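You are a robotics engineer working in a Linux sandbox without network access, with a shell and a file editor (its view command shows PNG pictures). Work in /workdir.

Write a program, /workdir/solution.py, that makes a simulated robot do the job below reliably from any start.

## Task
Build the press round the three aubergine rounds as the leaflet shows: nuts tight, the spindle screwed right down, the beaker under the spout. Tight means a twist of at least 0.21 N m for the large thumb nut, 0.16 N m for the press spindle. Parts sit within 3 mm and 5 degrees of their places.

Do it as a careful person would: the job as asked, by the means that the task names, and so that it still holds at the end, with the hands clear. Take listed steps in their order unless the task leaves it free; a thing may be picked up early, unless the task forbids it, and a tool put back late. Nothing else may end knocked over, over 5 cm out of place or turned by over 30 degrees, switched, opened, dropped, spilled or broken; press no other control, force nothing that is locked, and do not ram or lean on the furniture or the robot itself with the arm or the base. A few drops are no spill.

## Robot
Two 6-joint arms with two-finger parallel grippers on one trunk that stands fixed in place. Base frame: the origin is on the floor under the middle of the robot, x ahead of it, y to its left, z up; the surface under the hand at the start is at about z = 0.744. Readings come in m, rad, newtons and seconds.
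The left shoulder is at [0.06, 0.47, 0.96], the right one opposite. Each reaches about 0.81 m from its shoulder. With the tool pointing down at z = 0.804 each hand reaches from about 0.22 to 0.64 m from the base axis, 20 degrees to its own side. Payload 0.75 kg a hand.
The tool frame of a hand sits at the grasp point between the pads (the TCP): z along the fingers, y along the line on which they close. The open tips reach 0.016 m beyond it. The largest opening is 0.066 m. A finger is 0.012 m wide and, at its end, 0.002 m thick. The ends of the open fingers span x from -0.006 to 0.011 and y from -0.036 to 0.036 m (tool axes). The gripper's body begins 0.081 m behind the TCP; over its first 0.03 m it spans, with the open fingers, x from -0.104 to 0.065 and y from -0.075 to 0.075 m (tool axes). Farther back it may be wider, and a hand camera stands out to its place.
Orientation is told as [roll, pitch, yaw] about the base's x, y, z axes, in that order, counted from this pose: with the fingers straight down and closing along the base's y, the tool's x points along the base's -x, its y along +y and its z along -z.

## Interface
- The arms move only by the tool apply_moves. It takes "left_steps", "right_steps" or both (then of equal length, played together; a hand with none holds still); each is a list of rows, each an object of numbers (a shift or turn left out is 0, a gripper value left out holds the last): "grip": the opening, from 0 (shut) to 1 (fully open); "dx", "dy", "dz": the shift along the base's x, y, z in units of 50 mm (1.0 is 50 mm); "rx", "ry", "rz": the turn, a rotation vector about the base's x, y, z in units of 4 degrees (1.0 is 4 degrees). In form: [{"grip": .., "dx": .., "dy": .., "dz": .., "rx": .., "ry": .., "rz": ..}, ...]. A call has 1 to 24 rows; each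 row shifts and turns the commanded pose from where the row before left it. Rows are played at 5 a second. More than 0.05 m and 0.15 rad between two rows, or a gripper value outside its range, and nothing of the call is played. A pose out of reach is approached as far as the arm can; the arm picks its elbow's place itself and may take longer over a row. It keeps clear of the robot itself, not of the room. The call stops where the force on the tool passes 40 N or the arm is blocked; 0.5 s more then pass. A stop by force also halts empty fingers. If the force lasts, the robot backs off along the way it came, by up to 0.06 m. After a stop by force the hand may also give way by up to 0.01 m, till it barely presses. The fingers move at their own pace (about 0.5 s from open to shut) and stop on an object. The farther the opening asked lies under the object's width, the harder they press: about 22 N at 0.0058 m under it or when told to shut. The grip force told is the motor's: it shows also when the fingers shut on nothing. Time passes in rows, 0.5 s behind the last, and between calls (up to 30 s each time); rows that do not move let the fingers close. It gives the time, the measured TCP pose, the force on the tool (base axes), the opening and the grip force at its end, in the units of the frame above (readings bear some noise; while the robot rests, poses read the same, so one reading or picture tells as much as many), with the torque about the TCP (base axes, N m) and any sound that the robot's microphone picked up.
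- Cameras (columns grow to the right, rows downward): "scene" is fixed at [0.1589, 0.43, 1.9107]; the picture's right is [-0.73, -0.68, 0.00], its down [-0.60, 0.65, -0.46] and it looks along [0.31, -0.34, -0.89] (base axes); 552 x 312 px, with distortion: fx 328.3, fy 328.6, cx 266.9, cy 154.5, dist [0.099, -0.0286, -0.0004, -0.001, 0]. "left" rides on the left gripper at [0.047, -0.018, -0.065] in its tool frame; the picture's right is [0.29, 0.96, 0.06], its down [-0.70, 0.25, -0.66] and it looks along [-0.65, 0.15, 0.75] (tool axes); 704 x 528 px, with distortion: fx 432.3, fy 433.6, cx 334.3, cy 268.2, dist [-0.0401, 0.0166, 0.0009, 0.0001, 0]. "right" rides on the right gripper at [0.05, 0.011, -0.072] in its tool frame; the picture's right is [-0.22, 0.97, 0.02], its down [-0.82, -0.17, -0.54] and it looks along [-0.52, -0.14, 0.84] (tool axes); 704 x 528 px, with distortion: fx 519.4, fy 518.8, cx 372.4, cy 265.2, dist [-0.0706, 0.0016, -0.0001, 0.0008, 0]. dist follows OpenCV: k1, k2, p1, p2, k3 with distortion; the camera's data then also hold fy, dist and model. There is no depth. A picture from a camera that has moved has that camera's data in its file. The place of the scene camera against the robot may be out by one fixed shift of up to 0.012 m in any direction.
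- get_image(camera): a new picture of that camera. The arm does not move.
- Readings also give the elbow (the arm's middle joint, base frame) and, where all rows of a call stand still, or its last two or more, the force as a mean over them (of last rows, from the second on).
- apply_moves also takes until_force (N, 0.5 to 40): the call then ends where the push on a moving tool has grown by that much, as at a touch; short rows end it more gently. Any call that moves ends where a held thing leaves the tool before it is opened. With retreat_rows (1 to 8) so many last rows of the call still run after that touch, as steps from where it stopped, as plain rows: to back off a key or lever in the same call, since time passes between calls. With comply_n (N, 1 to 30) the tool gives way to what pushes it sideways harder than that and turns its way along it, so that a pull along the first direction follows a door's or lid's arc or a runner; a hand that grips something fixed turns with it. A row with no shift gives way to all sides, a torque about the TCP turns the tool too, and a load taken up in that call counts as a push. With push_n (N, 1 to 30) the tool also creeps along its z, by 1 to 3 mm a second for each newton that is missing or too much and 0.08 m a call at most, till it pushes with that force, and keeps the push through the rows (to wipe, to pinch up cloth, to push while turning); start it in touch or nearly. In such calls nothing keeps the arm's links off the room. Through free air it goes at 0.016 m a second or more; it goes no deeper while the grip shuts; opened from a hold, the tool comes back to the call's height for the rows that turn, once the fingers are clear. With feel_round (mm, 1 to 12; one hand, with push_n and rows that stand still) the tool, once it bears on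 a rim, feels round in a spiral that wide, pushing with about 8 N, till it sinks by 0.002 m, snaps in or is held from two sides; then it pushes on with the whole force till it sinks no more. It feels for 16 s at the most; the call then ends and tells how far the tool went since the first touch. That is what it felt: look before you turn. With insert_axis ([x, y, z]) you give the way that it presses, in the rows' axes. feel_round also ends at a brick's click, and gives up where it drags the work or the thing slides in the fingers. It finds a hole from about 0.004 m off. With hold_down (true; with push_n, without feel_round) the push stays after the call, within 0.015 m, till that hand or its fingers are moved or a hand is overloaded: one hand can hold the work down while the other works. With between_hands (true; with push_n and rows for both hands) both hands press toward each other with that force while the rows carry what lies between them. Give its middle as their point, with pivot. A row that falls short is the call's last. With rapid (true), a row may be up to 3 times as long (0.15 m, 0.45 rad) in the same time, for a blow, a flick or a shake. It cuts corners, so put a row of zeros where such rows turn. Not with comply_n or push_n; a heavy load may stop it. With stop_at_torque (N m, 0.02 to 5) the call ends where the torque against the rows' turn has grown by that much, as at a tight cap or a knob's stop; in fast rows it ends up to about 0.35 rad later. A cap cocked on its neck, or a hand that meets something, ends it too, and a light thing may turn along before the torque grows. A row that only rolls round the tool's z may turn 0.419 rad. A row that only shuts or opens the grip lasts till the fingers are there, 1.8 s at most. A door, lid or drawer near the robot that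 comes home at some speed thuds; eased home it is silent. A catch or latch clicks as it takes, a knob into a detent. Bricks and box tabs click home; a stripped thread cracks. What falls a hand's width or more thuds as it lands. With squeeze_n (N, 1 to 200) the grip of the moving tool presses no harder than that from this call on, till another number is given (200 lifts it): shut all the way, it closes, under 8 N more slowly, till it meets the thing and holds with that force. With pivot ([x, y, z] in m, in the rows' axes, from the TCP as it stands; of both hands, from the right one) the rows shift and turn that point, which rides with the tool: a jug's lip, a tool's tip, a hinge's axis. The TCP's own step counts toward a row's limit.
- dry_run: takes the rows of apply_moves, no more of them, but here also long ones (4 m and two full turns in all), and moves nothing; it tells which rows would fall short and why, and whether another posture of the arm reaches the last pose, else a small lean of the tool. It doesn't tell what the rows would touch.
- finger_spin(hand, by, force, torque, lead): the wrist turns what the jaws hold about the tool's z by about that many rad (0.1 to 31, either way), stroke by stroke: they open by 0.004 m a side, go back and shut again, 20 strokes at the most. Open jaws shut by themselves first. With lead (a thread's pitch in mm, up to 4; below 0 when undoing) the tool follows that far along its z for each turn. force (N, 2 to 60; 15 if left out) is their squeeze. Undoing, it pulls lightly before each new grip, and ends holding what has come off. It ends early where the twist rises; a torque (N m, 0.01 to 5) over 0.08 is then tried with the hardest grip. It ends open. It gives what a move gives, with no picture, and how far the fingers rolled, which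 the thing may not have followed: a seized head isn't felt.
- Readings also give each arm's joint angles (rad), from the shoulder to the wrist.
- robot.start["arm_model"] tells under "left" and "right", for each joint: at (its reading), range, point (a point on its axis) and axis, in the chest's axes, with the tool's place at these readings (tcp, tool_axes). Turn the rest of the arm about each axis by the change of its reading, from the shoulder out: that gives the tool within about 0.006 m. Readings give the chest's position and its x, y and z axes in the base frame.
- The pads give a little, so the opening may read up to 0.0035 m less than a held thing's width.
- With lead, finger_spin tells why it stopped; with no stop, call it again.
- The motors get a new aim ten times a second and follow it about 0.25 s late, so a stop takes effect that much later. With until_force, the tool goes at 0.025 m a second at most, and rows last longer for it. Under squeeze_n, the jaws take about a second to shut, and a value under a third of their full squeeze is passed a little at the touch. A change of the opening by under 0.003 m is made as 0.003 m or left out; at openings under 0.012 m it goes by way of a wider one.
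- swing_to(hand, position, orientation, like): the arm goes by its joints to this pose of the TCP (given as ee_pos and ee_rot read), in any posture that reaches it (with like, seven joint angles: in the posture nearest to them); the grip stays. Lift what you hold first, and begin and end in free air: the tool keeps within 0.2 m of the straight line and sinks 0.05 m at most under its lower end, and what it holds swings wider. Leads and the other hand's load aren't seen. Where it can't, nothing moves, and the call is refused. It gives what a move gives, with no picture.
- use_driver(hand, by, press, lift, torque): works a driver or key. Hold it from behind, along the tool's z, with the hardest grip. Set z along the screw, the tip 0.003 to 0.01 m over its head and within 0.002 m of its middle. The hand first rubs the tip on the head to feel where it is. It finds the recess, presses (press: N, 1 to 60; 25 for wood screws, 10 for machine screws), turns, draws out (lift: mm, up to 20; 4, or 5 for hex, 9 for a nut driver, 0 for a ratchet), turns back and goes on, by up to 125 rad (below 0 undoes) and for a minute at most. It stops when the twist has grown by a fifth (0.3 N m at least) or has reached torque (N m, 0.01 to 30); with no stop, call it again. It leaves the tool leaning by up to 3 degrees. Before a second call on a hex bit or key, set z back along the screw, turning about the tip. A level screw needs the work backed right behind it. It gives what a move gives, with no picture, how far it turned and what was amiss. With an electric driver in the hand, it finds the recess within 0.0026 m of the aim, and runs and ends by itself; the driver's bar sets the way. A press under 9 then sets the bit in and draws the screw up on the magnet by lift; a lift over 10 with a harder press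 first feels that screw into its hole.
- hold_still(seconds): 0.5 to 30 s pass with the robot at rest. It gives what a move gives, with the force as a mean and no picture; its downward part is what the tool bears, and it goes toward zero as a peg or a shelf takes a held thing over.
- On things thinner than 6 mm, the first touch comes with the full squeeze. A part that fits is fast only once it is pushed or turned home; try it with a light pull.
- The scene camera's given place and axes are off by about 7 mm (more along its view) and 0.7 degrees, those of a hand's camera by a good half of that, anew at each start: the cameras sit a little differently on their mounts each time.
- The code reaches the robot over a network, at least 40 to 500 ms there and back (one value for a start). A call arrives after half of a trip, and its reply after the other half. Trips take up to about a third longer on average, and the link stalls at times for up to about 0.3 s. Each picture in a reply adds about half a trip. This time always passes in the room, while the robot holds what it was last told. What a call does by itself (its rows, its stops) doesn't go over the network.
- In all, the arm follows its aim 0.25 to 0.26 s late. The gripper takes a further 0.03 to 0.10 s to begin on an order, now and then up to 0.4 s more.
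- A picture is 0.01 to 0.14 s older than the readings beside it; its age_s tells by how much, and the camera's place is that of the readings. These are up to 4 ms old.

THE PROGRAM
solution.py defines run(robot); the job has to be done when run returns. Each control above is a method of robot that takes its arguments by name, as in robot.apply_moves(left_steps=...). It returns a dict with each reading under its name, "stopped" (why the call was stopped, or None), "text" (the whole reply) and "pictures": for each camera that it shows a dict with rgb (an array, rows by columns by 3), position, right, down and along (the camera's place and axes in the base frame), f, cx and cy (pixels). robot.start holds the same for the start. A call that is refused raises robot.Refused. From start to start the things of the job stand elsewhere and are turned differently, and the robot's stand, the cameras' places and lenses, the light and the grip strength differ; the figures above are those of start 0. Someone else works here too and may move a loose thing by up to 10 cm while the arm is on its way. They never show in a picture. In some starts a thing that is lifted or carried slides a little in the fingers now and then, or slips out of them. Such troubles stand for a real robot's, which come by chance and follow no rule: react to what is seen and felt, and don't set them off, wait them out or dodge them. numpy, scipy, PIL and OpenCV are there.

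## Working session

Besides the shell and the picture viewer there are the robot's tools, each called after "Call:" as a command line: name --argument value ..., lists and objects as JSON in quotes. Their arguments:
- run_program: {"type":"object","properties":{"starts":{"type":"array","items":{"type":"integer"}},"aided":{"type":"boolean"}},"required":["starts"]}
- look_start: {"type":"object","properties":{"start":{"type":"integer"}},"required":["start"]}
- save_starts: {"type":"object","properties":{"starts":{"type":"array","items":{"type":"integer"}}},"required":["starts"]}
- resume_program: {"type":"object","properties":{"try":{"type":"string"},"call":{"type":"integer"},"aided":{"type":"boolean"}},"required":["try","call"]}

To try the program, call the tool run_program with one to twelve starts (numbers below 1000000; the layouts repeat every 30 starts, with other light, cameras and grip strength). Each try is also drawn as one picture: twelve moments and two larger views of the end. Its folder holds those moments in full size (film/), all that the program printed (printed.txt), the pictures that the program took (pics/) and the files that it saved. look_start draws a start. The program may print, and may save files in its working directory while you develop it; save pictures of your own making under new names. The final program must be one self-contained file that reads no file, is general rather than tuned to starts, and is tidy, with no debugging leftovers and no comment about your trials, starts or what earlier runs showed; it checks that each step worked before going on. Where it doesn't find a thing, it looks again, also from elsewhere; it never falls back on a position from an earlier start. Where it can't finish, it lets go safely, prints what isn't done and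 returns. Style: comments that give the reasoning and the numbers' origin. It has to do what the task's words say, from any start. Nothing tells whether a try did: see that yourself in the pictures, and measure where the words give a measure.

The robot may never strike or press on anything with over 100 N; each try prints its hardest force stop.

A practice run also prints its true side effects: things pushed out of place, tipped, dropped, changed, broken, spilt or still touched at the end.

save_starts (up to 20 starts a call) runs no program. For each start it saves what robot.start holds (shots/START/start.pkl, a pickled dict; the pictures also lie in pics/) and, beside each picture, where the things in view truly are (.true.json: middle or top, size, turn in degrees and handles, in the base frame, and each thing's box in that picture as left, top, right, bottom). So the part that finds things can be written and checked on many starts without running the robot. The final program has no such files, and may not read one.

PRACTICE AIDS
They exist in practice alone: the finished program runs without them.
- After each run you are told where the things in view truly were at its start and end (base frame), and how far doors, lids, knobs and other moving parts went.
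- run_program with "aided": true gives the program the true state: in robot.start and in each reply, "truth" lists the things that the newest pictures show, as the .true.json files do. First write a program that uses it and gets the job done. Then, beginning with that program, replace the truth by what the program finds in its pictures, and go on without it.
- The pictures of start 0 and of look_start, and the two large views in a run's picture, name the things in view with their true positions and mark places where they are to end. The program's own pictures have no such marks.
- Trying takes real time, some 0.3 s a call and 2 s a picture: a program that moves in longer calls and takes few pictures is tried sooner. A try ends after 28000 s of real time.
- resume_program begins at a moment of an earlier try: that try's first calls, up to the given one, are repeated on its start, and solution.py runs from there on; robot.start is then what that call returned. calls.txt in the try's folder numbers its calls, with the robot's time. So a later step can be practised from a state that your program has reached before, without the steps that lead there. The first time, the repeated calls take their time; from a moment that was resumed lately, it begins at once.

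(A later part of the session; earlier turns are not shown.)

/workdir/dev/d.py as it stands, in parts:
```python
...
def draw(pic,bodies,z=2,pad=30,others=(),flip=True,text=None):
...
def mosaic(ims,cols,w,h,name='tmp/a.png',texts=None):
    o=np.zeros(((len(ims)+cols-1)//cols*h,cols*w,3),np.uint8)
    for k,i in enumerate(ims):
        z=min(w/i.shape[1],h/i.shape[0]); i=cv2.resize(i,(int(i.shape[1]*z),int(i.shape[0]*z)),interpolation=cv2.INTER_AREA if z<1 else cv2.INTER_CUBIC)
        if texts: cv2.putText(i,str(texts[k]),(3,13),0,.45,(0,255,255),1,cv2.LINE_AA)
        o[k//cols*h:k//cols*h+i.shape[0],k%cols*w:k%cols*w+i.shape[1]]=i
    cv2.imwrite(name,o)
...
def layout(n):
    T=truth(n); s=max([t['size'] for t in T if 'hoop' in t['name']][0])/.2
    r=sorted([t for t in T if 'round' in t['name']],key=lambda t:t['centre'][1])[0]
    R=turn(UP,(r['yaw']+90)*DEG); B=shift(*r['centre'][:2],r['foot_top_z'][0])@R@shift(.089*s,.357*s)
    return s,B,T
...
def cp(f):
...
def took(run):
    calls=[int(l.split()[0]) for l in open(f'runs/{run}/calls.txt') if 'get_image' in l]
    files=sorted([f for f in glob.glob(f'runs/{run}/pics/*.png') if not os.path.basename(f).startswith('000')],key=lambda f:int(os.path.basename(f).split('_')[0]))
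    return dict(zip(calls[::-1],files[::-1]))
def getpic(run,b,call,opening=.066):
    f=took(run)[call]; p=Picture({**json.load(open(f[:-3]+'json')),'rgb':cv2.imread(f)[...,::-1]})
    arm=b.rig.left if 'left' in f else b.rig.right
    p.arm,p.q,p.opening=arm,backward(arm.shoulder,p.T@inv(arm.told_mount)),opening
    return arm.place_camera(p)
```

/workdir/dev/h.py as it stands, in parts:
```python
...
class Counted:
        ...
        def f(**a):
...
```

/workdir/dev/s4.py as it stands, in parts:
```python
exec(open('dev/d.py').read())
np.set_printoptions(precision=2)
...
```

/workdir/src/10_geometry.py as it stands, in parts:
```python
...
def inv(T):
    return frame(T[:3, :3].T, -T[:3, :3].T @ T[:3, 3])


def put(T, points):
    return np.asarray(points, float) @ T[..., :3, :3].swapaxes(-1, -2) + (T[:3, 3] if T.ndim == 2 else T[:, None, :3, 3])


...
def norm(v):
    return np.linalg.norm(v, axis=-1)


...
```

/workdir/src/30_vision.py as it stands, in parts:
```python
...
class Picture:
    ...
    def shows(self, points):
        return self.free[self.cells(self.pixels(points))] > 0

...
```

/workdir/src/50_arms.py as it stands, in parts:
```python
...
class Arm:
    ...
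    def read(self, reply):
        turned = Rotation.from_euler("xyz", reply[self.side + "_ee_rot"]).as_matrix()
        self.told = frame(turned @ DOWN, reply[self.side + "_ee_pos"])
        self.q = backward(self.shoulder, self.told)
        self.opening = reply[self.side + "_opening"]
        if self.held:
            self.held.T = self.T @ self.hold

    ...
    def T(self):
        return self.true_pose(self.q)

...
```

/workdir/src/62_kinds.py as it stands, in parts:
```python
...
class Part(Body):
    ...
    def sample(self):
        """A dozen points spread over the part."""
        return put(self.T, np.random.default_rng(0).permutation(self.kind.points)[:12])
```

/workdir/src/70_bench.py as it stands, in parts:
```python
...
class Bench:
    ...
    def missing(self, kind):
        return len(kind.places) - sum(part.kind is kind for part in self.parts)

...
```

Call:
run_program --starts '[42,43,44,45,46,47,48,50]' --aided true

```text
start 42: the program ran to its end; ended at 130 s after 61 calls; force stops 0; side effects: none; picture: runs/026_start42/film.png
truly, at the start (base frame, m): aubergine round middle [0.431, -0.136, 0.754], turned -35.0 degrees; aubergine round middle [0.433, -0.221, 0.754], turned -94.0 degrees; aubergine round middle [0.427, -0.31, 0.754], turned -94.0 degrees; post sleeve middle [0.55, -0.355, 0.77], turned 81.0 degrees; post sleeve middle [0.495, -0.296, 0.77], turned 64.0 degrees; press hoop middle [0.629, -0.245, 0.752], turned -144.0 degrees; press stave middle [0.463, 0.215, 0.794], turned 86.0 degrees; press stave middle [0.468, 0.274, 0.794], turned 86.0 degrees; press stave middle [0.472, 0.333, 0.794], turned 86.0 degrees; press stave middle [0.477, 0.392, 0.794], turned -94.0 degrees; press stave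 middle [0.53, 0.21, 0.794], turned 87.0 degrees; press stave middle [0.535, 0.269, 0.794], turned 89.0 degrees; press stave middle [0.539, 0.328, 0.794], turned 86.0 degrees; press stave middle [0.543, 0.387, 0.794], turned 86.0 degrees; pressing plate middle [0.512, -0.218, 0.765], turned 179.0 degrees; press crossbar middle [0.625, 0.296, 0.753], turned -72.0 degrees
truly, at the end (base frame, m): aubergine round middle [0.431, -0.136, 0.754], turned -35.0 degrees; aubergine round middle [0.433, -0.221, 0.754], turned -94.0 degrees; aubergine round middle [0.427, -0.31, 0.754], turned -94.0 degrees; post sleeve middle [0.55, -0.355, 0.77], turned 81.0 degrees; post sleeve middle [0.495, -0.296, 0.77], turned 64.0 degrees; press hoop middle [0.629, -0.245, 0.752], turned -144.0 degrees; press stave middle [0.463, 0.215, 0.794], turned 86.0 degrees; press stave middle [0.468, 0.274, 0.794], turned 86.0 degrees; press stave middle [0.472, 0.333, 0.794], turned 86.0 degrees; press stave middle [0.477, 0.392, 0.794], turned -94.0 degrees; press stave middle [0.53, 0.21, 0.794], turned 87.0 degrees; press stave middle [0.535, 0.269, 0.794], turned 89.0 degrees; press stave middle [0.539, 0.328, 0.794], turned 86.0 degrees; press stave middle [0.543, 0.387, 0.794], turned 86.0 degrees; pressing plate middle [0.512, -0.218, 0.765], turned 179.0 degrees; press crossbar middle [0.625, 0.296, 0.753], turned -72.0 degrees

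start 43: the program ran to its end; ended at 135 s after 62 calls; force stops 0; side effects: none; picture: runs/026_start43/film.png
truly, at the start (base frame, m): aubergine round middle [0.437, -0.201, 0.753], turned 158.0 degrees; aubergine round middle [0.465, -0.297, 0.753], turned -87.0 degrees; aubergine round middle [0.47, -0.385, 0.753], turned -87.0 degrees; post sleeve middle [0.654, -0.42, 0.768], turned -47.0 degrees; post sleeve middle [0.542, -0.38, 0.768], turned -48.0 degrees; press hoop middle [0.693, -0.288, 0.751], turned -93.0 degrees; press stave middle [0.44, 0.138, 0.793], turned -89.0 degrees; press stave middle [0.436, 0.197, 0.793], turned 93.0 degrees; press stave middle [0.459, 0.247, 0.793], turned 79.0 degrees; press stave middle [0.43, 0.314, 0.793], turned -87.0 degrees; press stave middle [0.506, 0.142, 0.793], turned 93.0 degrees; press stave middle [0.503, 0.201, 0.793], turned 93.0 degrees; press stave middle [0.5, 0.259, 0.793], turned 93.0 degrees; press stave middle [0.473, 0.323, 0.793], turned 96.0 degrees; pressing plate middle [0.544, -0.298, 0.764], turned 15.0 degrees; press crossbar middle [0.566, 0.419, 0.75], turned -100.0 degrees
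truly, at the end (base frame, m): aubergine round middle [0.437, -0.201, 0.753], turned 158.0 degrees; aubergine round middle [0.465, -0.297, 0.753], turned -87.0 degrees; aubergine round middle [0.47, -0.385, 0.753], turned -87.0 degrees; post sleeve middle [0.654, -0.42, 0.768], turned -47.0 degrees; post sleeve middle [0.542, -0.38, 0.768], turned -48.0 degrees; press hoop middle [0.693, -0.288, 0.751], turned -93.0 degrees; press stave middle [0.44, 0.138, 0.793], turned -89.0 degrees; press stave middle [0.436, 0.197, 0.793], turned 93.0 degrees; press stave middle [0.459, 0.247, 0.793], turned 79.0 degrees; press stave middle [0.43, 0.314, 0.793], turned -87.0 degrees; press stave middle [0.506, 0.142, 0.793], turned 93.0 degrees; press stave middle [0.503, 0.201, 0.793], turned 93.0 degrees; press stave middle [0.5, 0.259, 0.793], turned 93.0 degrees; press stave middle [0.473, 0.323, 0.793], turned 96.0 degrees; pressing plate middle [0.544, -0.298, 0.764], turned 15.0 degrees; press crossbar middle [0.566, 0.419, 0.75], turned -100.0 degrees

start 44: the program ran to its end; ended at 116 s after 64 calls; force stops 0; side effects: none; picture: runs/026_start44/film.png
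truly, at the start (base frame, m): aubergine round middle [0.451, -0.043, 0.765], turned -130.0 degrees; aubergine round middle [0.474, -0.143, 0.765], turned -89.0 degrees; aubergine round middle [0.476, -0.23, 0.765], turned -89.0 degrees; post sleeve middle [0.533, -0.222, 0.78], turned 143.0 degrees; post sleeve middle [0.594, -0.279, 0.78], turned 172.0 degrees; press hoop middle [0.692, -0.151, 0.763], turned -57.0 degrees; press stave middle [0.436, 0.287, 0.804], turned 105.0 degrees; press stave middle [0.464, 0.344, 0.804], turned 91.0 degrees; press stave middle [0.463, 0.402, 0.804], turned 91.0 degrees; press stave middle [0.462, 0.46, 0.804], turned -89.0 degrees; press stave middle [0.53, 0.288, 0.804], turned -90.0 degrees; press stave middle [0.508, 0.335, 0.804], turned 92.0 degrees; press stave middle [0.528, 0.404, 0.804], turned 91.0 degrees; press stave middle [0.549, 0.457, 0.804], turned 99.0 degrees; pressing plate middle [0.573, -0.122, 0.775], turned -10.0 degrees; press crossbar middle [0.624, 0.319, 0.764], turned -70.0 degrees
truly, at the end (base frame, m): aubergine round middle [0.451, -0.043, 0.765], turned -130.0 degrees; aubergine round middle [0.474, -0.143, 0.765], turned -89.0 degrees; aubergine round middle [0.476, -0.23, 0.765], turned -89.0 degrees; post sleeve middle [0.533, -0.222, 0.78], turned 143.0 degrees; post sleeve middle [0.594, -0.279, 0.78], turned 172.0 degrees; press hoop middle [0.692, -0.151, 0.763], turned -57.0 degrees; press stave middle [0.436, 0.287, 0.804], turned 105.0 degrees; press stave middle [0.464, 0.344, 0.804], turned 91.0 degrees; press stave middle [0.463, 0.402, 0.804], turned 91.0 degrees; press stave middle [0.462, 0.46, 0.804], turned -89.0 degrees; press stave middle [0.53, 0.288, 0.804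], turned -90.0 degrees; press stave middle [0.508, 0.335, 0.804], turned 92.0 degrees; press stave middle [0.528, 0.404, 0.804], turned 91.0 degrees; press stave middle [0.549, 0.457, 0.804], turned 99.0 degrees; pressing plate middle [0.573, -0.122, 0.775], turned -10.0 degrees; press crossbar middle [0.624, 0.319, 0.764], turned -70.0 degrees

start 45: the program ran to its end; ended at 108 s after 62 calls; force stops 0; side effects: none; picture: runs/026_start45/film.png
truly, at the start (base frame, m): aubergine round middle [0.435, -0.077, 0.754], turned -118.0 degrees; aubergine round middle [0.442, -0.191, 0.754], turned -92.0 degrees; aubergine round middle [0.439, -0.277, 0.754], turned -92.0 degrees; post sleeve middle [0.598, -0.359, 0.769], turned -30.0 degrees; post sleeve middle [0.492, -0.32, 0.769], turned 151.0 degrees; press hoop middle [0.646, -0.195, 0.752], turned -119.0 degrees; press stave middle [0.454, 0.234, 0.793], turned 88.0 degrees; press stave middle [0.456, 0.291, 0.793], turned 90.0 degrees; press stave middle [0.458, 0.348, 0.793], turned 88.0 degrees; press stave middle [0.46, 0.406, 0.793], turned -92.0 degrees; press stave middle [0.519, 0.232, 0.793], turned -94.0 degrees; press stave middle [0.521, 0.289, 0.793], turned 91.0 degrees; press stave middle [0.502, 0.345, 0.793], turned 82.0 degrees; press stave middle [0.495, 0.402, 0.793], turned 82.0 degrees; pressing plate middle [0.525, -0.185, 0.765], turned -67.0 degrees; press crossbar middle [0.599, 0.324, 0.753], turned -116.0 degrees
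truly, at the end (base frame, m): aubergine round middle [0.435, -0.077, 0.754], turned -118.0 degrees; aubergine round middle [0.442, -0.191, 0.754], turned -92.0 degrees; aubergine round middle [0.439, -0.277, 0.754], turned -92.0 degrees; post sleeve middle [0.598, -0.359, 0.769], turned -30.0 degrees; post sleeve middle [0.492, -0.32, 0.769], turned 151.0 degrees; press hoop middle [0.646, -0.195, 0.752], turned -119.0 degrees; press stave middle [0.454, 0.234, 0.793], turned 88.0 degrees; press stave middle [0.456, 0.291, 0.793], turned 90.0 degrees; press stave middle [0.458, 0.348, 0.793], turned 88.0 degrees; press stave middle [0.46, 0.406, 0.793], turned -92.0 degrees; press stave middle [0.519, 0.232, 0.793], turned -94.0 degrees; press stave middle [0.521, 0.289, 0.793], turned 91.0 degrees; press stave middle [0.502, 0.345, 0.793], turned 82.0 degrees; press stave middle [0.495, 0.402, 0.793], turned 82.0 degrees; pressing plate middle [0.525, -0.185, 0.765], turned -67.0 degrees; press crossbar middle [0.599, 0.324, 0.753], turned -116.0 degrees

start 46: the program ran to its end; ended at 107 s after 62 calls; force stops 0; side effects: none; picture: runs/026_start46/film.png
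truly, at the start (base frame, m): aubergine round middle [0.443, -0.081, 0.756], turned 154.0 degrees; aubergine round middle [0.467, -0.157, 0.756], turned -90.0 degrees; aubergine round middle [0.467, -0.247, 0.756], turned -90.0 degrees; post sleeve middle [0.65, -0.316, 0.772], turned -25.0 degrees; post sleeve middle [0.574, -0.328, 0.772], turned -56.0 degrees; press hoop middle [0.742, -0.214, 0.754], turned -93.0 degrees; press stave middle [0.462, 0.288, 0.797], turned 90.0 degrees; press stave middle [0.438, 0.337, 0.797], turned 101.0 degrees; press stave middle [0.461, 0.408, 0.797], turned 90.0 degrees; press stave middle [0.461, 0.468, 0.797], turned -90.0 degrees; press stave middle [0.53, 0.288, 0.797], turned 90.0 degrees; press stave middle [0.53, 0.348, 0.797], turned 90.0 degrees; press stave middle [0.529, 0.408, 0.797], turned 90.0 degrees; press stave middle [0.529, 0.468, 0.797], turned 90.0 degrees; pressing plate middle [0.558, -0.175, 0.767], turned -11.0 degrees; press crossbar middle [0.625, 0.373, 0.755], turned 86.0 degrees
truly, at the end (base frame, m): aubergine round middle [0.443, -0.081, 0.756], turned 154.0 degrees; aubergine round middle [0.467, -0.157, 0.756], turned -90.0 degrees; aubergine round middle [0.467, -0.247, 0.756], turned -90.0 degrees; post sleeve middle [0.65, -0.316, 0.772], turned -25.0 degrees; post sleeve middle [0.574, -0.328, 0.772], turned -56.0 degrees; press hoop middle [0.742, -0.214, 0.754], turned -93.0 degrees; press stave middle [0.462, 0.288, 0.797], turned 90.0 degrees; press stave middle [0.438, 0.337, 0.797], turned 101.0 degrees; press stave middle [0.461, 0.408, 0.797], turned 90.0 degrees; press stave middle [0.461, 0.468, 0.797], turned -90.0 degrees; press stave middle [0.53, 0.288, 0.797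], turned 90.0 degrees; press stave middle [0.53, 0.348, 0.797], turned 90.0 degrees; press stave middle [0.529, 0.408, 0.797], turned 90.0 degrees; press stave middle [0.529, 0.468, 0.797], turned 90.0 degrees; pressing plate middle [0.558, -0.175, 0.767], turned -11.0 degrees; press crossbar middle [0.625, 0.373, 0.755], turned 86.0 degrees

start 47: the program ran to its end; ended at 121 s after 61 calls; force stops 0; side effects: none; picture: runs/026_start47/film.png
truly, at the start (base frame, m): aubergine round middle [0.437, -0.123, 0.763], turned -58.0 degrees; aubergine round middle [0.454, -0.211, 0.763], turned -91.0 degrees; aubergine round middle [0.453, -0.295, 0.763], turned -91.0 degrees; post sleeve middle [0.616, -0.371, 0.778], turned 141.0 degrees; post sleeve middle [0.559, -0.333, 0.778], turned 118.0 degrees; press hoop middle [0.669, -0.239, 0.761], turned 68.0 degrees; press stave middle [0.46, 0.204, 0.801], turned 89.0 degrees; press stave middle [0.485, 0.248, 0.801], turned 83.0 degrees; press stave middle [0.462, 0.316, 0.801], turned 89.0 degrees; press stave middle [0.463, 0.372, 0.801], turned -91.0 degrees; press stave middle [0.523, 0.203, 0.801], turned 89.0 degrees; press stave middle [0.524, 0.259, 0.801], turned 89.0 degrees; press stave middle [0.504, 0.319, 0.801], turned 86.0 degrees; press stave middle [0.526, 0.371, 0.801], turned -95.0 degrees; pressing plate middle [0.547, -0.223, 0.773], turned 145.0 degrees; press crossbar middle [0.62, 0.42, 0.762], turned 154.0 degrees
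truly, at the end (base frame, m): aubergine round middle [0.437, -0.123, 0.763], turned -58.0 degrees; aubergine round middle [0.454, -0.211, 0.763], turned -91.0 degrees; aubergine round middle [0.453, -0.295, 0.763], turned -91.0 degrees; post sleeve middle [0.616, -0.371, 0.778], turned 141.0 degrees; post sleeve middle [0.559, -0.333, 0.778], turned 118.0 degrees; press hoop middle [0.669, -0.239, 0.761], turned 68.0 degrees; press stave middle [0.46, 0.204, 0.801], turned 89.0 degrees; press stave middle [0.485, 0.248, 0.801], turned 83.0 degrees; press stave middle [0.462, 0.316, 0.801], turned 89.0 degrees; press stave middle [0.463, 0.372, 0.801], turned -91.0 degrees; press stave middle [0.523, 0.203, 0.801], turned 89.0 degrees; press stave middle [0.524, 0.259, 0.801], turned 89.0 degrees; press stave middle [0.504, 0.319, 0.801], turned 86.0 degrees; press stave middle [0.526, 0.371, 0.801], turned -95.0 degrees; pressing plate middle [0.547, -0.223, 0.773], turned 145.0 degrees; press crossbar middle [0.62, 0.42, 0.762], turned 154.0 degrees

start 48: the program ran to its end; ended at 133 s after 63 calls; force stops 0; side effects: none; picture: runs/026_start48/film.png
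truly, at the start (base frame, m): aubergine round middle [0.449, -0.027, 0.766], turned -4.0 degrees; aubergine round middle [0.457, -0.125, 0.766], turned -91.0 degrees; aubergine round middle [0.455, -0.21, 0.766], turned -91.0 degrees; post sleeve middle [0.635, -0.283, 0.781], turned -140.0 degrees; post sleeve middle [0.575, -0.306, 0.77], turned -123.0 degrees; press hoop middle [0.649, -0.137, 0.764], turned 87.0 degrees; press stave middle [0.439, 0.306, 0.805], turned 101.0 degrees; press stave middle [0.467, 0.349, 0.805], turned 89.0 degrees; press stave middle [0.443, 0.403, 0.805], turned 81.0 degrees; press stave middle [0.469, 0.461, 0.805], turned -91.0 degrees; press stave middle [0.502, 0.29, 0.805], turned 85.0 degrees; press stave middle [0.509, 0.355, 0.805], turned 79.0 degrees; press stave middle [0.532, 0.403, 0.805], turned 89.0 degrees; press stave middle [0.533, 0.46, 0.805], turned 85.0 degrees; pressing plate middle [0.538, -0.115, 0.777], turned -81.0 degrees; press crossbar middle [0.612, 0.402, 0.765], turned 107.0 degrees
truly, at the end (base frame, m): aubergine round middle [0.449, -0.027, 0.766], turned -4.0 degrees; aubergine round middle [0.457, -0.125, 0.766], turned -91.0 degrees; aubergine round middle [0.455, -0.21, 0.766], turned -91.0 degrees; post sleeve middle [0.635, -0.283, 0.781], turned -140.0 degrees; post sleeve middle [0.575, -0.306, 0.77], turned -123.0 degrees; press hoop middle [0.649, -0.137, 0.764], turned 87.0 degrees; press stave middle [0.439, 0.306, 0.805], turned 101.0 degrees; press stave middle [0.467, 0.349, 0.805], turned 89.0 degrees; press stave middle [0.443, 0.403, 0.805], turned 81.0 degrees; press stave middle [0.469, 0.461, 0.805], turned -91.0 degrees; press stave middle [0.502, 0.29, 0.805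], turned 85.0 degrees; press stave middle [0.509, 0.355, 0.805], turned 79.0 degrees; press stave middle [0.532, 0.403, 0.805], turned 89.0 degrees; press stave middle [0.533, 0.46, 0.805], turned 85.0 degrees; pressing plate middle [0.538, -0.115, 0.777], turned -81.0 degrees; press crossbar middle [0.612, 0.402, 0.765], turned 107.0 degrees

start 50: the program ran to its end; ended at 125 s after 64 calls; force stops 0; side effects: none; picture: runs/026_start50/film.png
truly, at the start (base frame, m): aubergine round middle [0.475, -0.054, 0.763], turned 18.0 degrees; aubergine round middle [0.475, -0.161, 0.763], turned -83.0 degrees; aubergine round middle [0.486, -0.248, 0.763], turned -83.0 degrees; post sleeve middle [0.56, -0.244, 0.778], turned -179.0 degrees; post sleeve middle [0.595, -0.335, 0.766], turned -8.0 degrees; press hoop middle [0.739, -0.244, 0.761], turned 18.0 degrees; press stave middle [0.399, 0.265, 0.802], turned 81.0 degrees; press stave middle [0.416, 0.326, 0.802], turned 97.0 degrees; press stave middle [0.409, 0.384, 0.802], turned -84.0 degrees; press stave middle [0.403, 0.442, 0.802], turned -83.0 degrees; press stave middle [0.489, 0.276, 0.802], turned 97.0 degrees; press stave middle [0.482, 0.334, 0.802], turned -80.0 degrees; press stave middle [0.475, 0.392, 0.802], turned 97.0 degrees; press stave middle [0.468, 0.449, 0.802], turned 97.0 degrees; pressing plate middle [0.572, -0.126, 0.773], turned -69.0 degrees; press crossbar middle [0.551, 0.368, 0.762], turned -61.0 degrees
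truly, at the end (base frame, m): aubergine round middle [0.475, -0.054, 0.763], turned 18.0 degrees; aubergine round middle [0.475, -0.161, 0.763], turned -83.0 degrees; aubergine round middle [0.486, -0.248, 0.763], turned -83.0 degrees; post sleeve middle [0.56, -0.244, 0.778], turned -179.0 degrees; post sleeve middle [0.595, -0.335, 0.766], turned -8.0 degrees; press hoop middle [0.739, -0.244, 0.761], turned 18.0 degrees; press stave middle [0.399, 0.265, 0.802], turned 81.0 degrees; press stave middle [0.416, 0.326, 0.802], turned 97.0 degrees; press stave middle [0.409, 0.384, 0.802], turned -84.0 degrees; press stave middle [0.403, 0.442, 0.802], turned -83.0 degrees; press stave middle [0.489, 0.276, 0.802], turned 97.0 degrees; press stave middle [0.482, 0.334, 0.802], turned -80.0 degrees; press stave middle [0.475, 0.392, 0.802], turned 97.0 degrees; press stave middle [0.468, 0.449, 0.802], turned 97.0 degrees; pressing plate middle [0.572, -0.126, 0.773], turned -69.0 degrees; press crossbar middle [0.551, 0.368, 0.762], turned -61.0 degrees
```

Call:
run_program --starts '[51,52,53,54,56,57,58,59]' --aided true

```text
start 51: the program ran to its end; ended at 111 s after 60 calls; force stops 0; side effects: none; picture: runs/027_start51/film.png
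truly, at the start (base frame, m): aubergine round middle [0.452, -0.148, 0.761], turned -140.0 degrees; aubergine round middle [0.468, -0.237, 0.761], turned -85.0 degrees; aubergine round middle [0.476, -0.321, 0.761], turned -85.0 degrees; post sleeve middle [0.559, -0.418, 0.764], turned 32.0 degrees; post sleeve middle [0.634, -0.406, 0.764], turned 14.0 degrees; press hoop middle [0.675, -0.214, 0.759], turned 127.0 degrees; press stave middle [0.43, 0.177, 0.799], turned 95.0 degrees; press stave middle [0.425, 0.233, 0.799], turned 98.0 degrees; press stave middle [0.445, 0.275, 0.799], turned 86.0 degrees; press stave middle [0.415, 0.345, 0.799], turned -85.0 degrees; press stave middle [0.47, 0.183, 0.799], turned -79.0 degrees; press stave middle [0.489, 0.239, 0.799], turned 95.0 degrees; press stave middle [0.484, 0.295, 0.799], turned 95.0 degrees; press stave middle [0.451, 0.343, 0.799], turned 111.0 degrees; pressing plate middle [0.563, -0.203, 0.771], turned -138.0 degrees; press crossbar middle [0.594, 0.478, 0.749], turned -177.0 degrees
truly, at the end (base frame, m): aubergine round middle [0.452, -0.148, 0.761], turned -140.0 degrees; aubergine round middle [0.468, -0.237, 0.761], turned -85.0 degrees; aubergine round middle [0.476, -0.321, 0.761], turned -85.0 degrees; post sleeve middle [0.559, -0.418, 0.764], turned 32.0 degrees; post sleeve middle [0.634, -0.406, 0.764], turned 14.0 degrees; press hoop middle [0.675, -0.214, 0.759], turned 127.0 degrees; press stave middle [0.43, 0.177, 0.799], turned 95.0 degrees; press stave middle [0.425, 0.233, 0.799], turned 98.0 degrees; press stave middle [0.445, 0.275, 0.799], turned 86.0 degrees; press stave middle [0.415, 0.345, 0.799], turned -85.0 degrees; press stave middle [0.47, 0.183, 0.799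], turned -79.0 degrees; press stave middle [0.489, 0.239, 0.799], turned 95.0 degrees; press stave middle [0.484, 0.295, 0.799], turned 95.0 degrees; press stave middle [0.451, 0.343, 0.799], turned 111.0 degrees; pressing plate middle [0.563, -0.203, 0.771], turned -138.0 degrees; press crossbar middle [0.594, 0.478, 0.749], turned -177.0 degrees

start 52: the program ran to its end; ended at 126 s after 65 calls; force stops 0; side effects: none; picture: runs/027_start52/film.png
truly, at the start (base frame, m): aubergine round middle [0.424, -0.011, 0.766], turned 153.0 degrees; aubergine round middle [0.453, -0.091, 0.766], turned -83.0 degrees; aubergine round middle [0.463, -0.176, 0.766], turned -83.0 degrees; post sleeve middle [0.597, -0.274, 0.757], turned 9.0 degrees; post sleeve middle [0.664, -0.26, 0.769], turned 176.0 degrees; press hoop middle [0.696, -0.13, 0.764], turned 76.0 degrees; press stave middle [0.402, 0.328, 0.804], turned 97.0 degrees; press stave middle [0.396, 0.384, 0.804], turned 97.0 degrees; press stave middle [0.389, 0.441, 0.804], turned 97.0 degrees; press stave middle [0.382, 0.497, 0.804], turned -83.0 degrees; press stave middle [0.466, 0.335, 0.804], turned 97.0 degrees; press stave middle [0.46, 0.392, 0.804], turned 97.0 degrees; press stave middle [0.428, 0.449, 0.804], turned 93.0 degrees; press stave middle [0.427, 0.495, 0.804], turned 97.0 degrees; pressing plate middle [0.543, -0.06, 0.776], turned 167.0 degrees; press crossbar middle [0.532, 0.422, 0.765], turned -73.0 degrees
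truly, at the end (base frame, m): aubergine round middle [0.424, -0.011, 0.766], turned 153.0 degrees; aubergine round middle [0.453, -0.091, 0.766], turned -83.0 degrees; aubergine round middle [0.463, -0.176, 0.766], turned -83.0 degrees; post sleeve middle [0.597, -0.274, 0.757], turned 9.0 degrees; post sleeve middle [0.664, -0.26, 0.769], turned 176.0 degrees; press hoop middle [0.696, -0.13, 0.764], turned 76.0 degrees; press stave middle [0.402, 0.328, 0.804], turned 97.0 degrees; press stave middle [0.396, 0.384, 0.804], turned 97.0 degrees; press stave middle [0.389, 0.441, 0.804], turned 97.0 degrees; press stave middle [0.382, 0.497, 0.804], turned -83.0 degrees; press stave middle [0.466, 0.335, 0.804], turned 97.0 degrees; press stave middle [0.46, 0.392, 0.804], turned 97.0 degrees; press stave middle [0.428, 0.449, 0.804], turned 93.0 degrees; press stave middle [0.427, 0.495, 0.804], turned 97.0 degrees; pressing plate middle [0.543, -0.06, 0.776], turned 167.0 degrees; press crossbar middle [0.532, 0.422, 0.765], turned -73.0 degrees

start 53: the program ran to its end; ended at 121 s after 60 calls; force stops 0; side effects: none; picture: runs/027_start53/film.png
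truly, at the start (base frame, m): aubergine round middle [0.477, -0.141, 0.754], turned 133.0 degrees; aubergine round middle [0.472, -0.231, 0.754], turned -87.0 degrees; aubergine round middle [0.476, -0.32, 0.754], turned -87.0 degrees; post sleeve middle [0.612, -0.31, 0.77], turned 166.0 degrees; post sleeve middle [0.611, -0.375, 0.77], turned 174.0 degrees; press hoop middle [0.685, -0.243, 0.752], turned 81.0 degrees; press stave middle [0.449, 0.211, 0.794], turned 93.0 degrees; press stave middle [0.446, 0.271, 0.794], turned 93.0 degrees; press stave middle [0.443, 0.33, 0.794], turned 93.0 degrees; press stave middle [0.44, 0.39, 0.794], turned -87.0 degrees; press stave middle [0.516, 0.214, 0.794], turned 93.0 degrees; press stave middle [0.487, 0.273, 0.794], turned 110.0 degrees; press stave middle [0.511, 0.333, 0.794], turned 93.0 degrees; press stave middle [0.508, 0.393, 0.794], turned 93.0 degrees; pressing plate middle [0.574, -0.247, 0.765], turned 50.0 degrees; press crossbar middle [0.618, 0.43, 0.753], turned 169.0 degrees
truly, at the end (base frame, m): aubergine round middle [0.477, -0.141, 0.754], turned 133.0 degrees; aubergine round middle [0.472, -0.231, 0.754], turned -87.0 degrees; aubergine round middle [0.476, -0.32, 0.754], turned -87.0 degrees; post sleeve middle [0.612, -0.31, 0.77], turned 166.0 degrees; post sleeve middle [0.611, -0.375, 0.77], turned 174.0 degrees; press hoop middle [0.685, -0.243, 0.752], turned 81.0 degrees; press stave middle [0.449, 0.211, 0.794], turned 93.0 degrees; press stave middle [0.446, 0.271, 0.794], turned 93.0 degrees; press stave middle [0.443, 0.33, 0.794], turned 93.0 degrees; press stave middle [0.44, 0.39, 0.794], turned -87.0 degrees; press stave middle [0.516, 0.214, 0.794], turned 93.0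 degrees; press stave middle [0.487, 0.273, 0.794], turned 110.0 degrees; press stave middle [0.511, 0.333, 0.794], turned 93.0 degrees; press stave middle [0.508, 0.393, 0.794], turned 93.0 degrees; pressing plate middle [0.574, -0.247, 0.765], turned 50.0 degrees; press crossbar middle [0.618, 0.43, 0.753], turned 169.0 degrees

start 54: the program ran to its end; ended at 115 s after 64 calls; force stops 0; side effects: none; picture: runs/027_start54/film.png
truly, at the start (base frame, m): aubergine round middle [0.463, -0.101, 0.755], turned -111.0 degrees; aubergine round middle [0.463, -0.185, 0.755], turned -92.0 degrees; aubergine round middle [0.46, -0.272, 0.755], turned -92.0 degrees; post sleeve middle [0.579, -0.246, 0.771], turned 15.0 degrees; post sleeve middle [0.602, -0.381, 0.759], turned 118.0 degrees; press hoop middle [0.677, -0.197, 0.753], turned 121.0 degrees; press stave middle [0.476, 0.242, 0.795], turned 88.0 degrees; press stave middle [0.478, 0.3, 0.795], turned 89.0 degrees; press stave middle [0.48, 0.358, 0.795], turned 90.0 degrees; press stave middle [0.482, 0.416, 0.795], turned -92.0 degrees; press stave middle [0.541, 0.24, 0.795], turned 88.0 degrees; press stave middle [0.543, 0.298, 0.795], turned 88.0 degrees; press stave middle [0.545, 0.356, 0.795], turned 88.0 degrees; press stave middle [0.523, 0.41, 0.795], turned 84.0 degrees; pressing plate middle [0.554, -0.169, 0.766], turned 103.0 degrees; press crossbar middle [0.644, 0.468, 0.754], turned 77.0 degrees
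truly, at the end (base frame, m): aubergine round middle [0.463, -0.101, 0.755], turned -111.0 degrees; aubergine round middle [0.463, -0.185, 0.755], turned -92.0 degrees; aubergine round middle [0.46, -0.272, 0.755], turned -92.0 degrees; post sleeve middle [0.579, -0.246, 0.771], turned 15.0 degrees; post sleeve middle [0.602, -0.381, 0.759], turned 118.0 degrees; press hoop middle [0.677, -0.197, 0.753], turned 121.0 degrees; press stave middle [0.476, 0.242, 0.795], turned 88.0 degrees; press stave middle [0.478, 0.3, 0.795], turned 89.0 degrees; press stave middle [0.48, 0.358, 0.795], turned 90.0 degrees; press stave middle [0.482, 0.416, 0.795], turned -92.0 degrees; press stave middle [0.541, 0.24, 0.795], turned 88.0 degrees; press stave middle [0.543, 0.298, 0.795], turned 88.0 degrees; press stave middle [0.545, 0.356, 0.795], turned 88.0 degrees; press stave middle [0.523, 0.41, 0.795], turned 84.0 degrees; pressing plate middle [0.554, -0.169, 0.766], turned 103.0 degrees; press crossbar middle [0.644, 0.468, 0.754], turned 77.0 degrees

start 56: the program ran to its end; ended at 113 s after 63 calls; force stops 0; side effects: none; picture: runs/027_start56/film.png
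truly, at the start (base frame, m): aubergine round middle [0.447, -0.127, 0.765], turned 124.0 degrees; aubergine round middle [0.459, -0.206, 0.765], turned -93.0 degrees; aubergine round middle [0.455, -0.289, 0.765], turned -93.0 degrees; post sleeve middle [0.582, -0.346, 0.78], turned -63.0 degrees; post sleeve middle [0.49, -0.364, 0.78], turned -56.0 degrees; press hoop middle [0.697, -0.326, 0.763], turned 170.0 degrees; press stave middle [0.481, 0.207, 0.803], turned 87.0 degrees; press stave middle [0.484, 0.262, 0.803], turned 87.0 degrees; press stave middle [0.488, 0.318, 0.803], turned 87.0 degrees; press stave middle [0.491, 0.374, 0.803], turned -93.0 degrees; press stave middle [0.544, 0.203, 0.803], turned 87.0 degrees; press stave middle [0.547, 0.259, 0.803], turned 87.0 degrees; press stave middle [0.551, 0.315, 0.803], turned 87.0 degrees; press stave middle [0.554, 0.37, 0.803], turned 87.0 degrees; pressing plate middle [0.542, -0.189, 0.775], turned 175.0 degrees; press crossbar middle [0.62, 0.467, 0.76], turned 14.0 degrees
truly, at the end (base frame, m): aubergine round middle [0.447, -0.127, 0.765], turned 124.0 degrees; aubergine round middle [0.459, -0.206, 0.765], turned -93.0 degrees; aubergine round middle [0.455, -0.289, 0.765], turned -93.0 degrees; post sleeve middle [0.582, -0.346, 0.78], turned -63.0 degrees; post sleeve middle [0.49, -0.364, 0.78], turned -56.0 degrees; press hoop middle [0.697, -0.326, 0.763], turned 170.0 degrees; press stave middle [0.481, 0.207, 0.803], turned 87.0 degrees; press stave middle [0.484, 0.262, 0.803], turned 87.0 degrees; press stave middle [0.488, 0.318, 0.803], turned 87.0 degrees; press stave middle [0.491, 0.374, 0.803], turned -93.0 degrees; press stave middle [0.544, 0.203, 0.803], turned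 87.0 degrees; press stave middle [0.547, 0.259, 0.803], turned 87.0 degrees; press stave middle [0.551, 0.315, 0.803], turned 87.0 degrees; press stave middle [0.554, 0.37, 0.803], turned 87.0 degrees; pressing plate middle [0.542, -0.189, 0.775], turned 175.0 degrees; press crossbar middle [0.62, 0.467, 0.76], turned 14.0 degrees

start 57: the program ran to its end; ended at 115 s after 63 calls; force stops 0; side effects: none; picture: runs/027_start57/film.png
truly, at the start (base frame, m): aubergine round middle [0.466, -0.134, 0.761], turned -175.0 degrees; aubergine round middle [0.454, -0.204, 0.761], turned -95.0 degrees; aubergine round middle [0.447, -0.291, 0.761], turned -95.0 degrees; post sleeve middle [0.516, -0.404, 0.764], turned 35.0 degrees; post sleeve middle [0.568, -0.425, 0.752], turned -3.0 degrees; press hoop middle [0.667, -0.227, 0.759], turned -120.0 degrees; press stave middle [0.489, 0.223, 0.8], turned 85.0 degrees; press stave middle [0.468, 0.283, 0.8], turned 87.0 degrees; press stave middle [0.499, 0.339, 0.8], turned 85.0 degrees; press stave middle [0.504, 0.396, 0.8], turned -95.0 degrees; press stave middle [0.554, 0.218, 0.8], turned 85.0 degrees; press stave middle [0.559, 0.275, 0.8], turned 87.0 degrees; press stave middle [0.564, 0.333, 0.8], turned -96.0 degrees; press stave middle [0.547, 0.409, 0.8], turned 92.0 degrees; pressing plate middle [0.536, -0.222, 0.771], turned -35.0 degrees; press crossbar middle [0.629, 0.303, 0.76], turned -80.0 degrees
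truly, at the end (base frame, m): aubergine round middle [0.466, -0.134, 0.761], turned -175.0 degrees; aubergine round middle [0.454, -0.204, 0.761], turned -95.0 degrees; aubergine round middle [0.447, -0.291, 0.761], turned -95.0 degrees; post sleeve middle [0.516, -0.404, 0.764], turned 35.0 degrees; post sleeve middle [0.568, -0.425, 0.752], turned -3.0 degrees; press hoop middle [0.667, -0.227, 0.759], turned -120.0 degrees; press stave middle [0.489, 0.223, 0.8], turned 85.0 degrees; press stave middle [0.468, 0.283, 0.8], turned 87.0 degrees; press stave middle [0.499, 0.339, 0.8], turned 85.0 degrees; press stave middle [0.504, 0.396, 0.8], turned -95.0 degrees; press stave middle [0.554, 0.218, 0.8], turned 85.0 degrees; press stave middle [0.559, 0.275, 0.8], turned 87.0 degrees; press stave middle [0.564, 0.333, 0.8], turned -96.0 degrees; press stave middle [0.547, 0.409, 0.8], turned 92.0 degrees; pressing plate middle [0.536, -0.222, 0.771], turned -35.0 degrees; press crossbar middle [0.629, 0.303, 0.76], turned -80.0 degrees

start 58: the program ran to its end; ended at 110 s after 60 calls; force stops 0; side effects: none; picture: runs/027_start58/film.png
truly, at the start (base frame, m): aubergine round middle [0.471, -0.151, 0.752], turned -107.0 degrees; aubergine round middle [0.478, -0.231, 0.752], turned -87.0 degrees; aubergine round middle [0.482, -0.319, 0.752], turned -87.0 degrees; post sleeve middle [0.539, -0.363, 0.768], turned 86.0 degrees; post sleeve middle [0.665, -0.408, 0.756], turned -139.0 degrees; press hoop middle [0.7, -0.24, 0.75], turned 60.0 degrees; press stave middle [0.424, 0.214, 0.793], turned 88.0 degrees; press stave middle [0.45, 0.265, 0.793], turned 93.0 degrees; press stave middle [0.447, 0.324, 0.793], turned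 -84.0 degrees; press stave middle [0.444, 0.383, 0.793], turned -87.0 degrees; press stave middle [0.52, 0.21, 0.793], turned 93.0 degrees; press stave middle [0.517, 0.269, 0.793], turned -86.0 degrees; press stave middle [0.514, 0.328, 0.793], turned 93.0 degrees; press stave middle [0.511, 0.387, 0.793], turned 93.0 degrees; pressing plate middle [0.577, -0.228, 0.763], turned 79.0 degrees; press crossbar middle [0.605, 0.381, 0.751], turned -125.0 degrees
truly, at the end (base frame, m): aubergine round middle [0.471, -0.151, 0.752], turned -107.0 degrees; aubergine round middle [0.478, -0.231, 0.752], turned -87.0 degrees; aubergine round middle [0.482, -0.319, 0.752], turned -87.0 degrees; post sleeve middle [0.539, -0.363, 0.768], turned 86.0 degrees; post sleeve middle [0.665, -0.408, 0.756], turned -139.0 degrees; press hoop middle [0.7, -0.24, 0.75], turned 60.0 degrees; press stave middle [0.424, 0.214, 0.793], turned 88.0 degrees; press stave middle [0.45, 0.265, 0.793], turned 93.0 degrees; press stave middle [0.447, 0.324, 0.793], turned -84.0 degrees; press stave middle [0.444, 0.383, 0.793], turned -87.0 degrees; press stave middle [0.52, 0.21, 0.793], turned 93.0 degrees; press stave middle [0.517, 0.269, 0.793], turned -86.0 degrees; press stave middle [0.514, 0.328, 0.793], turned 93.0 degrees; press stave middle [0.511, 0.387, 0.793], turned 93.0 degrees; pressing plate middle [0.577, -0.228, 0.763], turned 79.0 degrees; press crossbar middle [0.605, 0.381, 0.751], turned -125.0 degrees

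start 59: the program ran to its end; ended at 132 s after 64 calls; force stops 0; side effects: none; picture: runs/027_start59/film.png
truly, at the start (base frame, m): aubergine round middle [0.454, -0.009, 0.75], turned -8.0 degrees; aubergine round middle [0.445, -0.115, 0.75], turned -86.0 degrees; aubergine round middle [0.451, -0.202, 0.75], turned -86.0 degrees; post sleeve middle [0.542, -0.186, 0.766], turned -82.0 degrees; post sleeve middle [0.557, -0.29, 0.754], turned 28.0 degrees; press hoop middle [0.67, -0.118, 0.748], turned 114.0 degrees; press stave middle [0.413, 0.313, 0.79], turned 93.0 degrees; press stave middle [0.409, 0.37, 0.79], turned 94.0 degrees; press stave middle [0.405, 0.428, 0.79], turned 94.0 degrees; press stave middle [0.4, 0.486, 0.79], turned -86.0 degrees; press stave middle [0.449, 0.324, 0.79], turned 105.0 degrees; press stave middle [0.474, 0.375, 0.79], turned 94.0 degrees; press stave middle [0.47, 0.433, 0.79], turned 94.0 degrees; press stave middle [0.466, 0.49, 0.79], turned 94.0 degrees; pressing plate middle [0.526, -0.082, 0.761], turned 20.0 degrees; press crossbar middle [0.522, 0.449, 0.749], turned -78.0 degrees
truly, at the end (base frame, m): aubergine round middle [0.454, -0.009, 0.75], turned -8.0 degrees; aubergine round middle [0.445, -0.115, 0.75], turned -86.0 degrees; aubergine round middle [0.451, -0.202, 0.75], turned -86.0 degrees; post sleeve middle [0.542, -0.186, 0.766], turned -82.0 degrees; post sleeve middle [0.557, -0.29, 0.754], turned 28.0 degrees; press hoop middle [0.67, -0.118, 0.748], turned 114.0 degrees; press stave middle [0.413, 0.313, 0.79], turned 93.0 degrees; press stave middle [0.409, 0.37, 0.79], turned 94.0 degrees; press stave middle [0.405, 0.428, 0.79], turned 94.0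 degrees; press stave middle [0.4, 0.486, 0.79], turned -86.0 degrees; press stave middle [0.449, 0.324, 0.79], turned 105.0 degrees; press stave middle [0.474, 0.375, 0.79], turned 94.0 degrees; press stave middle [0.47, 0.433, 0.79], turned 94.0 degrees; press stave middle [0.466, 0.49, 0.79], turned 94.0 degrees; pressing plate middle [0.526, -0.082, 0.761], turned 20.0 degrees; press crossbar middle [0.522, 0.449, 0.749], turned -78.0 degrees
```

```bash
cd /workdir
cat >> dev/d.py <<'E'
RUNS={int(f.split('start')[1])%30:f[5:] for r in ('024','025','026','027') for f in glob.glob(f'runs/{r}_start*')}
def pictures(n):
    run=RUNS[n]; b=cp(run+'/survey'); last=[int(l.split()[0]) for l in open(f'runs/{run}/log.txt') if 'CHECKPOINT survey' in l][0]
    return b,[getpic(run,b,x) for x in sorted(took(run)) if x<=last]
E
cat > dev/s5.py <<'E'
exec(open('dev/d.py').read())
np.set_printoptions(precision=2)
ims=[];tx=[]
for n in range(30):
    b,P=pictures(n); s,B,T=layout(n); C=b.board.T@inv(B)
    miss=[(t['name'][-6:],np.round(put(inv(B),t['centre'])/s*1000)) for t in T if min(norm(p.middle-put(C,t['centre'])) for p in b.parts)>.01]
    sp=[p for p in b.parts if p.kind.name=='spindle']
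    print(n,[k.name for k in b.kinds if b.missing(k)],miss,[(np.round(put(inv(b.board.T),p.middle)/s*1000),round(float(p.T[2,2]),2)) for p in b.parts if p.kind.pitch])
    if sp:
        q=min([q for q in P if q.shows(sp[0].sample()).mean()>.8] or P,key=lambda q:norm(q.eye-sp[0].middle)); ims.append(draw(q,sp,2,25,[b.board])); tx.append(n)
mosaic(ims,8,190,190,texts=tx)
E
python dev/s5.py | sed 's/array//g; s/  */ /g'
```

```text
0 [] [] [(([ 90., 152., 8.]), 1.0), (([147., 220., 8.]), 1.0), (([190., 386., 13.]), 0.31)]
1 [] [(' stave', ([-113., 303., 50.]))] [(([124., 237., 8.]), 1.0), (([123., 115., 8.]), 1.0), (([269., 368., 2.]), 0.25)]
2 [] [] [(([139., 234., 8.]), 1.0), (([123., 47., 7.]), 1.0), (([153., 316., 14.]), 0.25)]
3 [] [] [(([130., 224., 8.]), 1.0), (([108., 87., 8.]), 1.0), (([209., 349., 7.]), 0.07)]
4 [] [] [(([160., 259., 9.]), 1.0), (([121., 89., 9.]), 1.0), (([127., 325., 41.]), 1.0)]
5 ['stave'] [(' stave', ([-111., 243., 50.])), (' stave', ([-87., 296., 50.])), (' stave', ([-87., 356., 50.]))] [(([193., 340., 6.]), 1.0), (([127., 148., 7.]), 1.0), (([169., 431., 10.]), 0.41)]
6 ['stave'] [(' stave', ([-87., 356., 50.]))] [(([175., 304., 8.]), 1.0), (([191., 217., 8.]), 1.0), (([200., 451., 3.]), 0.15)]
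7 ['stave'] [(' stave', ([-95., 359., 51.]))] [(([150., 144., 8.]), 1.0), (([213., 338., -6.]), 1.0), (([177., 461., 3.]), 0.25)]
8 [] [] [(([180., 240., 8.]), 1.0), (([ 29., 202., 8.]), 1.0), (([199., 359., 12.]), 0.42)]
9 [] [] [(([185., 323., 8.]), 1.0), (([ 22., 236., 7.]), 1.0), (([246., 359., 1.]), 0.22)]
10 ['stave'] [(' stave', ([-88., 298., 50.]))] [(([117., 144., 7.]), 1.0), (([171., 279., 8.]), 1.0), (([128., 427., 11.]), -0.04)]
11 ['hoop', 'thumb nut'] [('s hoop', ([ 184., -399., 5.]))] [(([139., 151., 8.]), 1.0), (([168., 370., 15.]), 0.21)]
12 ['spindle'] [] [(([122., 290., 7.]), 1.0), (([106., 100., 7.]), 1.0)]
13 ['spindle'] [(' stave', ([-91., 357., 50.]))] [(([139., 260., 9.]), 1.0), (([143., 124., 9.]), 1.0)]
14 [] [] [(([133., 192., 7.]), 1.0), (([171., 246., 7.]), 1.0), (([152., 486., 6.]), 0.21)]
15 [] [] [(([136., 241., 7.]), 1.0), (([110., 80., 7.]), 1.0), (([208., 345., 11.]), 0.45)]
16 [] [] [(([148., 122., 8.]), 1.0), (([213., 254., -6.]), 1.0), (([173., 272., 7.]), 0.49)]
17 ['thumb nut'] [] [(([189., 214., 8.]), 1.0), (([219., 459., 3.]), 0.27)]
18 ['stave'] [(' stave', ([-18., 357., 50.]))] [(([149., 206., 8.]), 1.0), (([167., 288., 8.]), 1.0), (([196., 389., 10.]), -0.0)]
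19 ['stave', 'spindle'] [(' stave', ([-92., 358., 50.]))] [(([143., 269., 8.]), 1.0), (([144., 104., 7.]), 1.0)]
20 [] [] [(([121., 283., 8.]), 1.0), (([170., 86., 8.]), 1.0), (([205., 342., 10.]), 0.47)]
21 ['thumb nut'] [] [(([ 94., 246., 7.]), 1.0), (([192., 360., 11.]), 0.0)]
22 [] [(' stave', ([-41., 349., 49.]))] [(([176., 323., 7.]), 1.0), (([170., 146., 7.]), 1.0), (([144., 415., 14.]), 0.3)]
23 [] [] [(([131., 118., 7.]), 1.0), (([171., 240., 8.]), 1.0), (([217., 348., 9.]), 0.45)]
24 [] [] [(([186., 249., 8.]), 1.0), (([ 93., 109., 7.]), 1.0), (([140., 400., 15.]), 0.24)]
25 [] [] [(([114., 183., 8.]), 1.0), (([178., 287., 8.]), 1.0), (([181., 431., 11.]), 0.04)]
26 [] [] [(([150., 159., 8.]), 1.0), (([212., 323., -5.]), 1.0), (([210., 455., 6.]), 0.23)]
27 [] [] [(([136., 233., 8.]), 1.0), (([142., 159., 8.]), 1.0), (([180., 350., 15.]), 0.27)]
28 [] [] [(([ 78., 159., 7.]), 1.0), (([212., 251., -6.]), 1.0), (([208., 330., 11.]), 0.57)]
29 [] [] [(([120., 209., 7.]), 1.0), (([151., 293., 8.]), 1.0), (([129., 416., 15.]), 0.27)]
```

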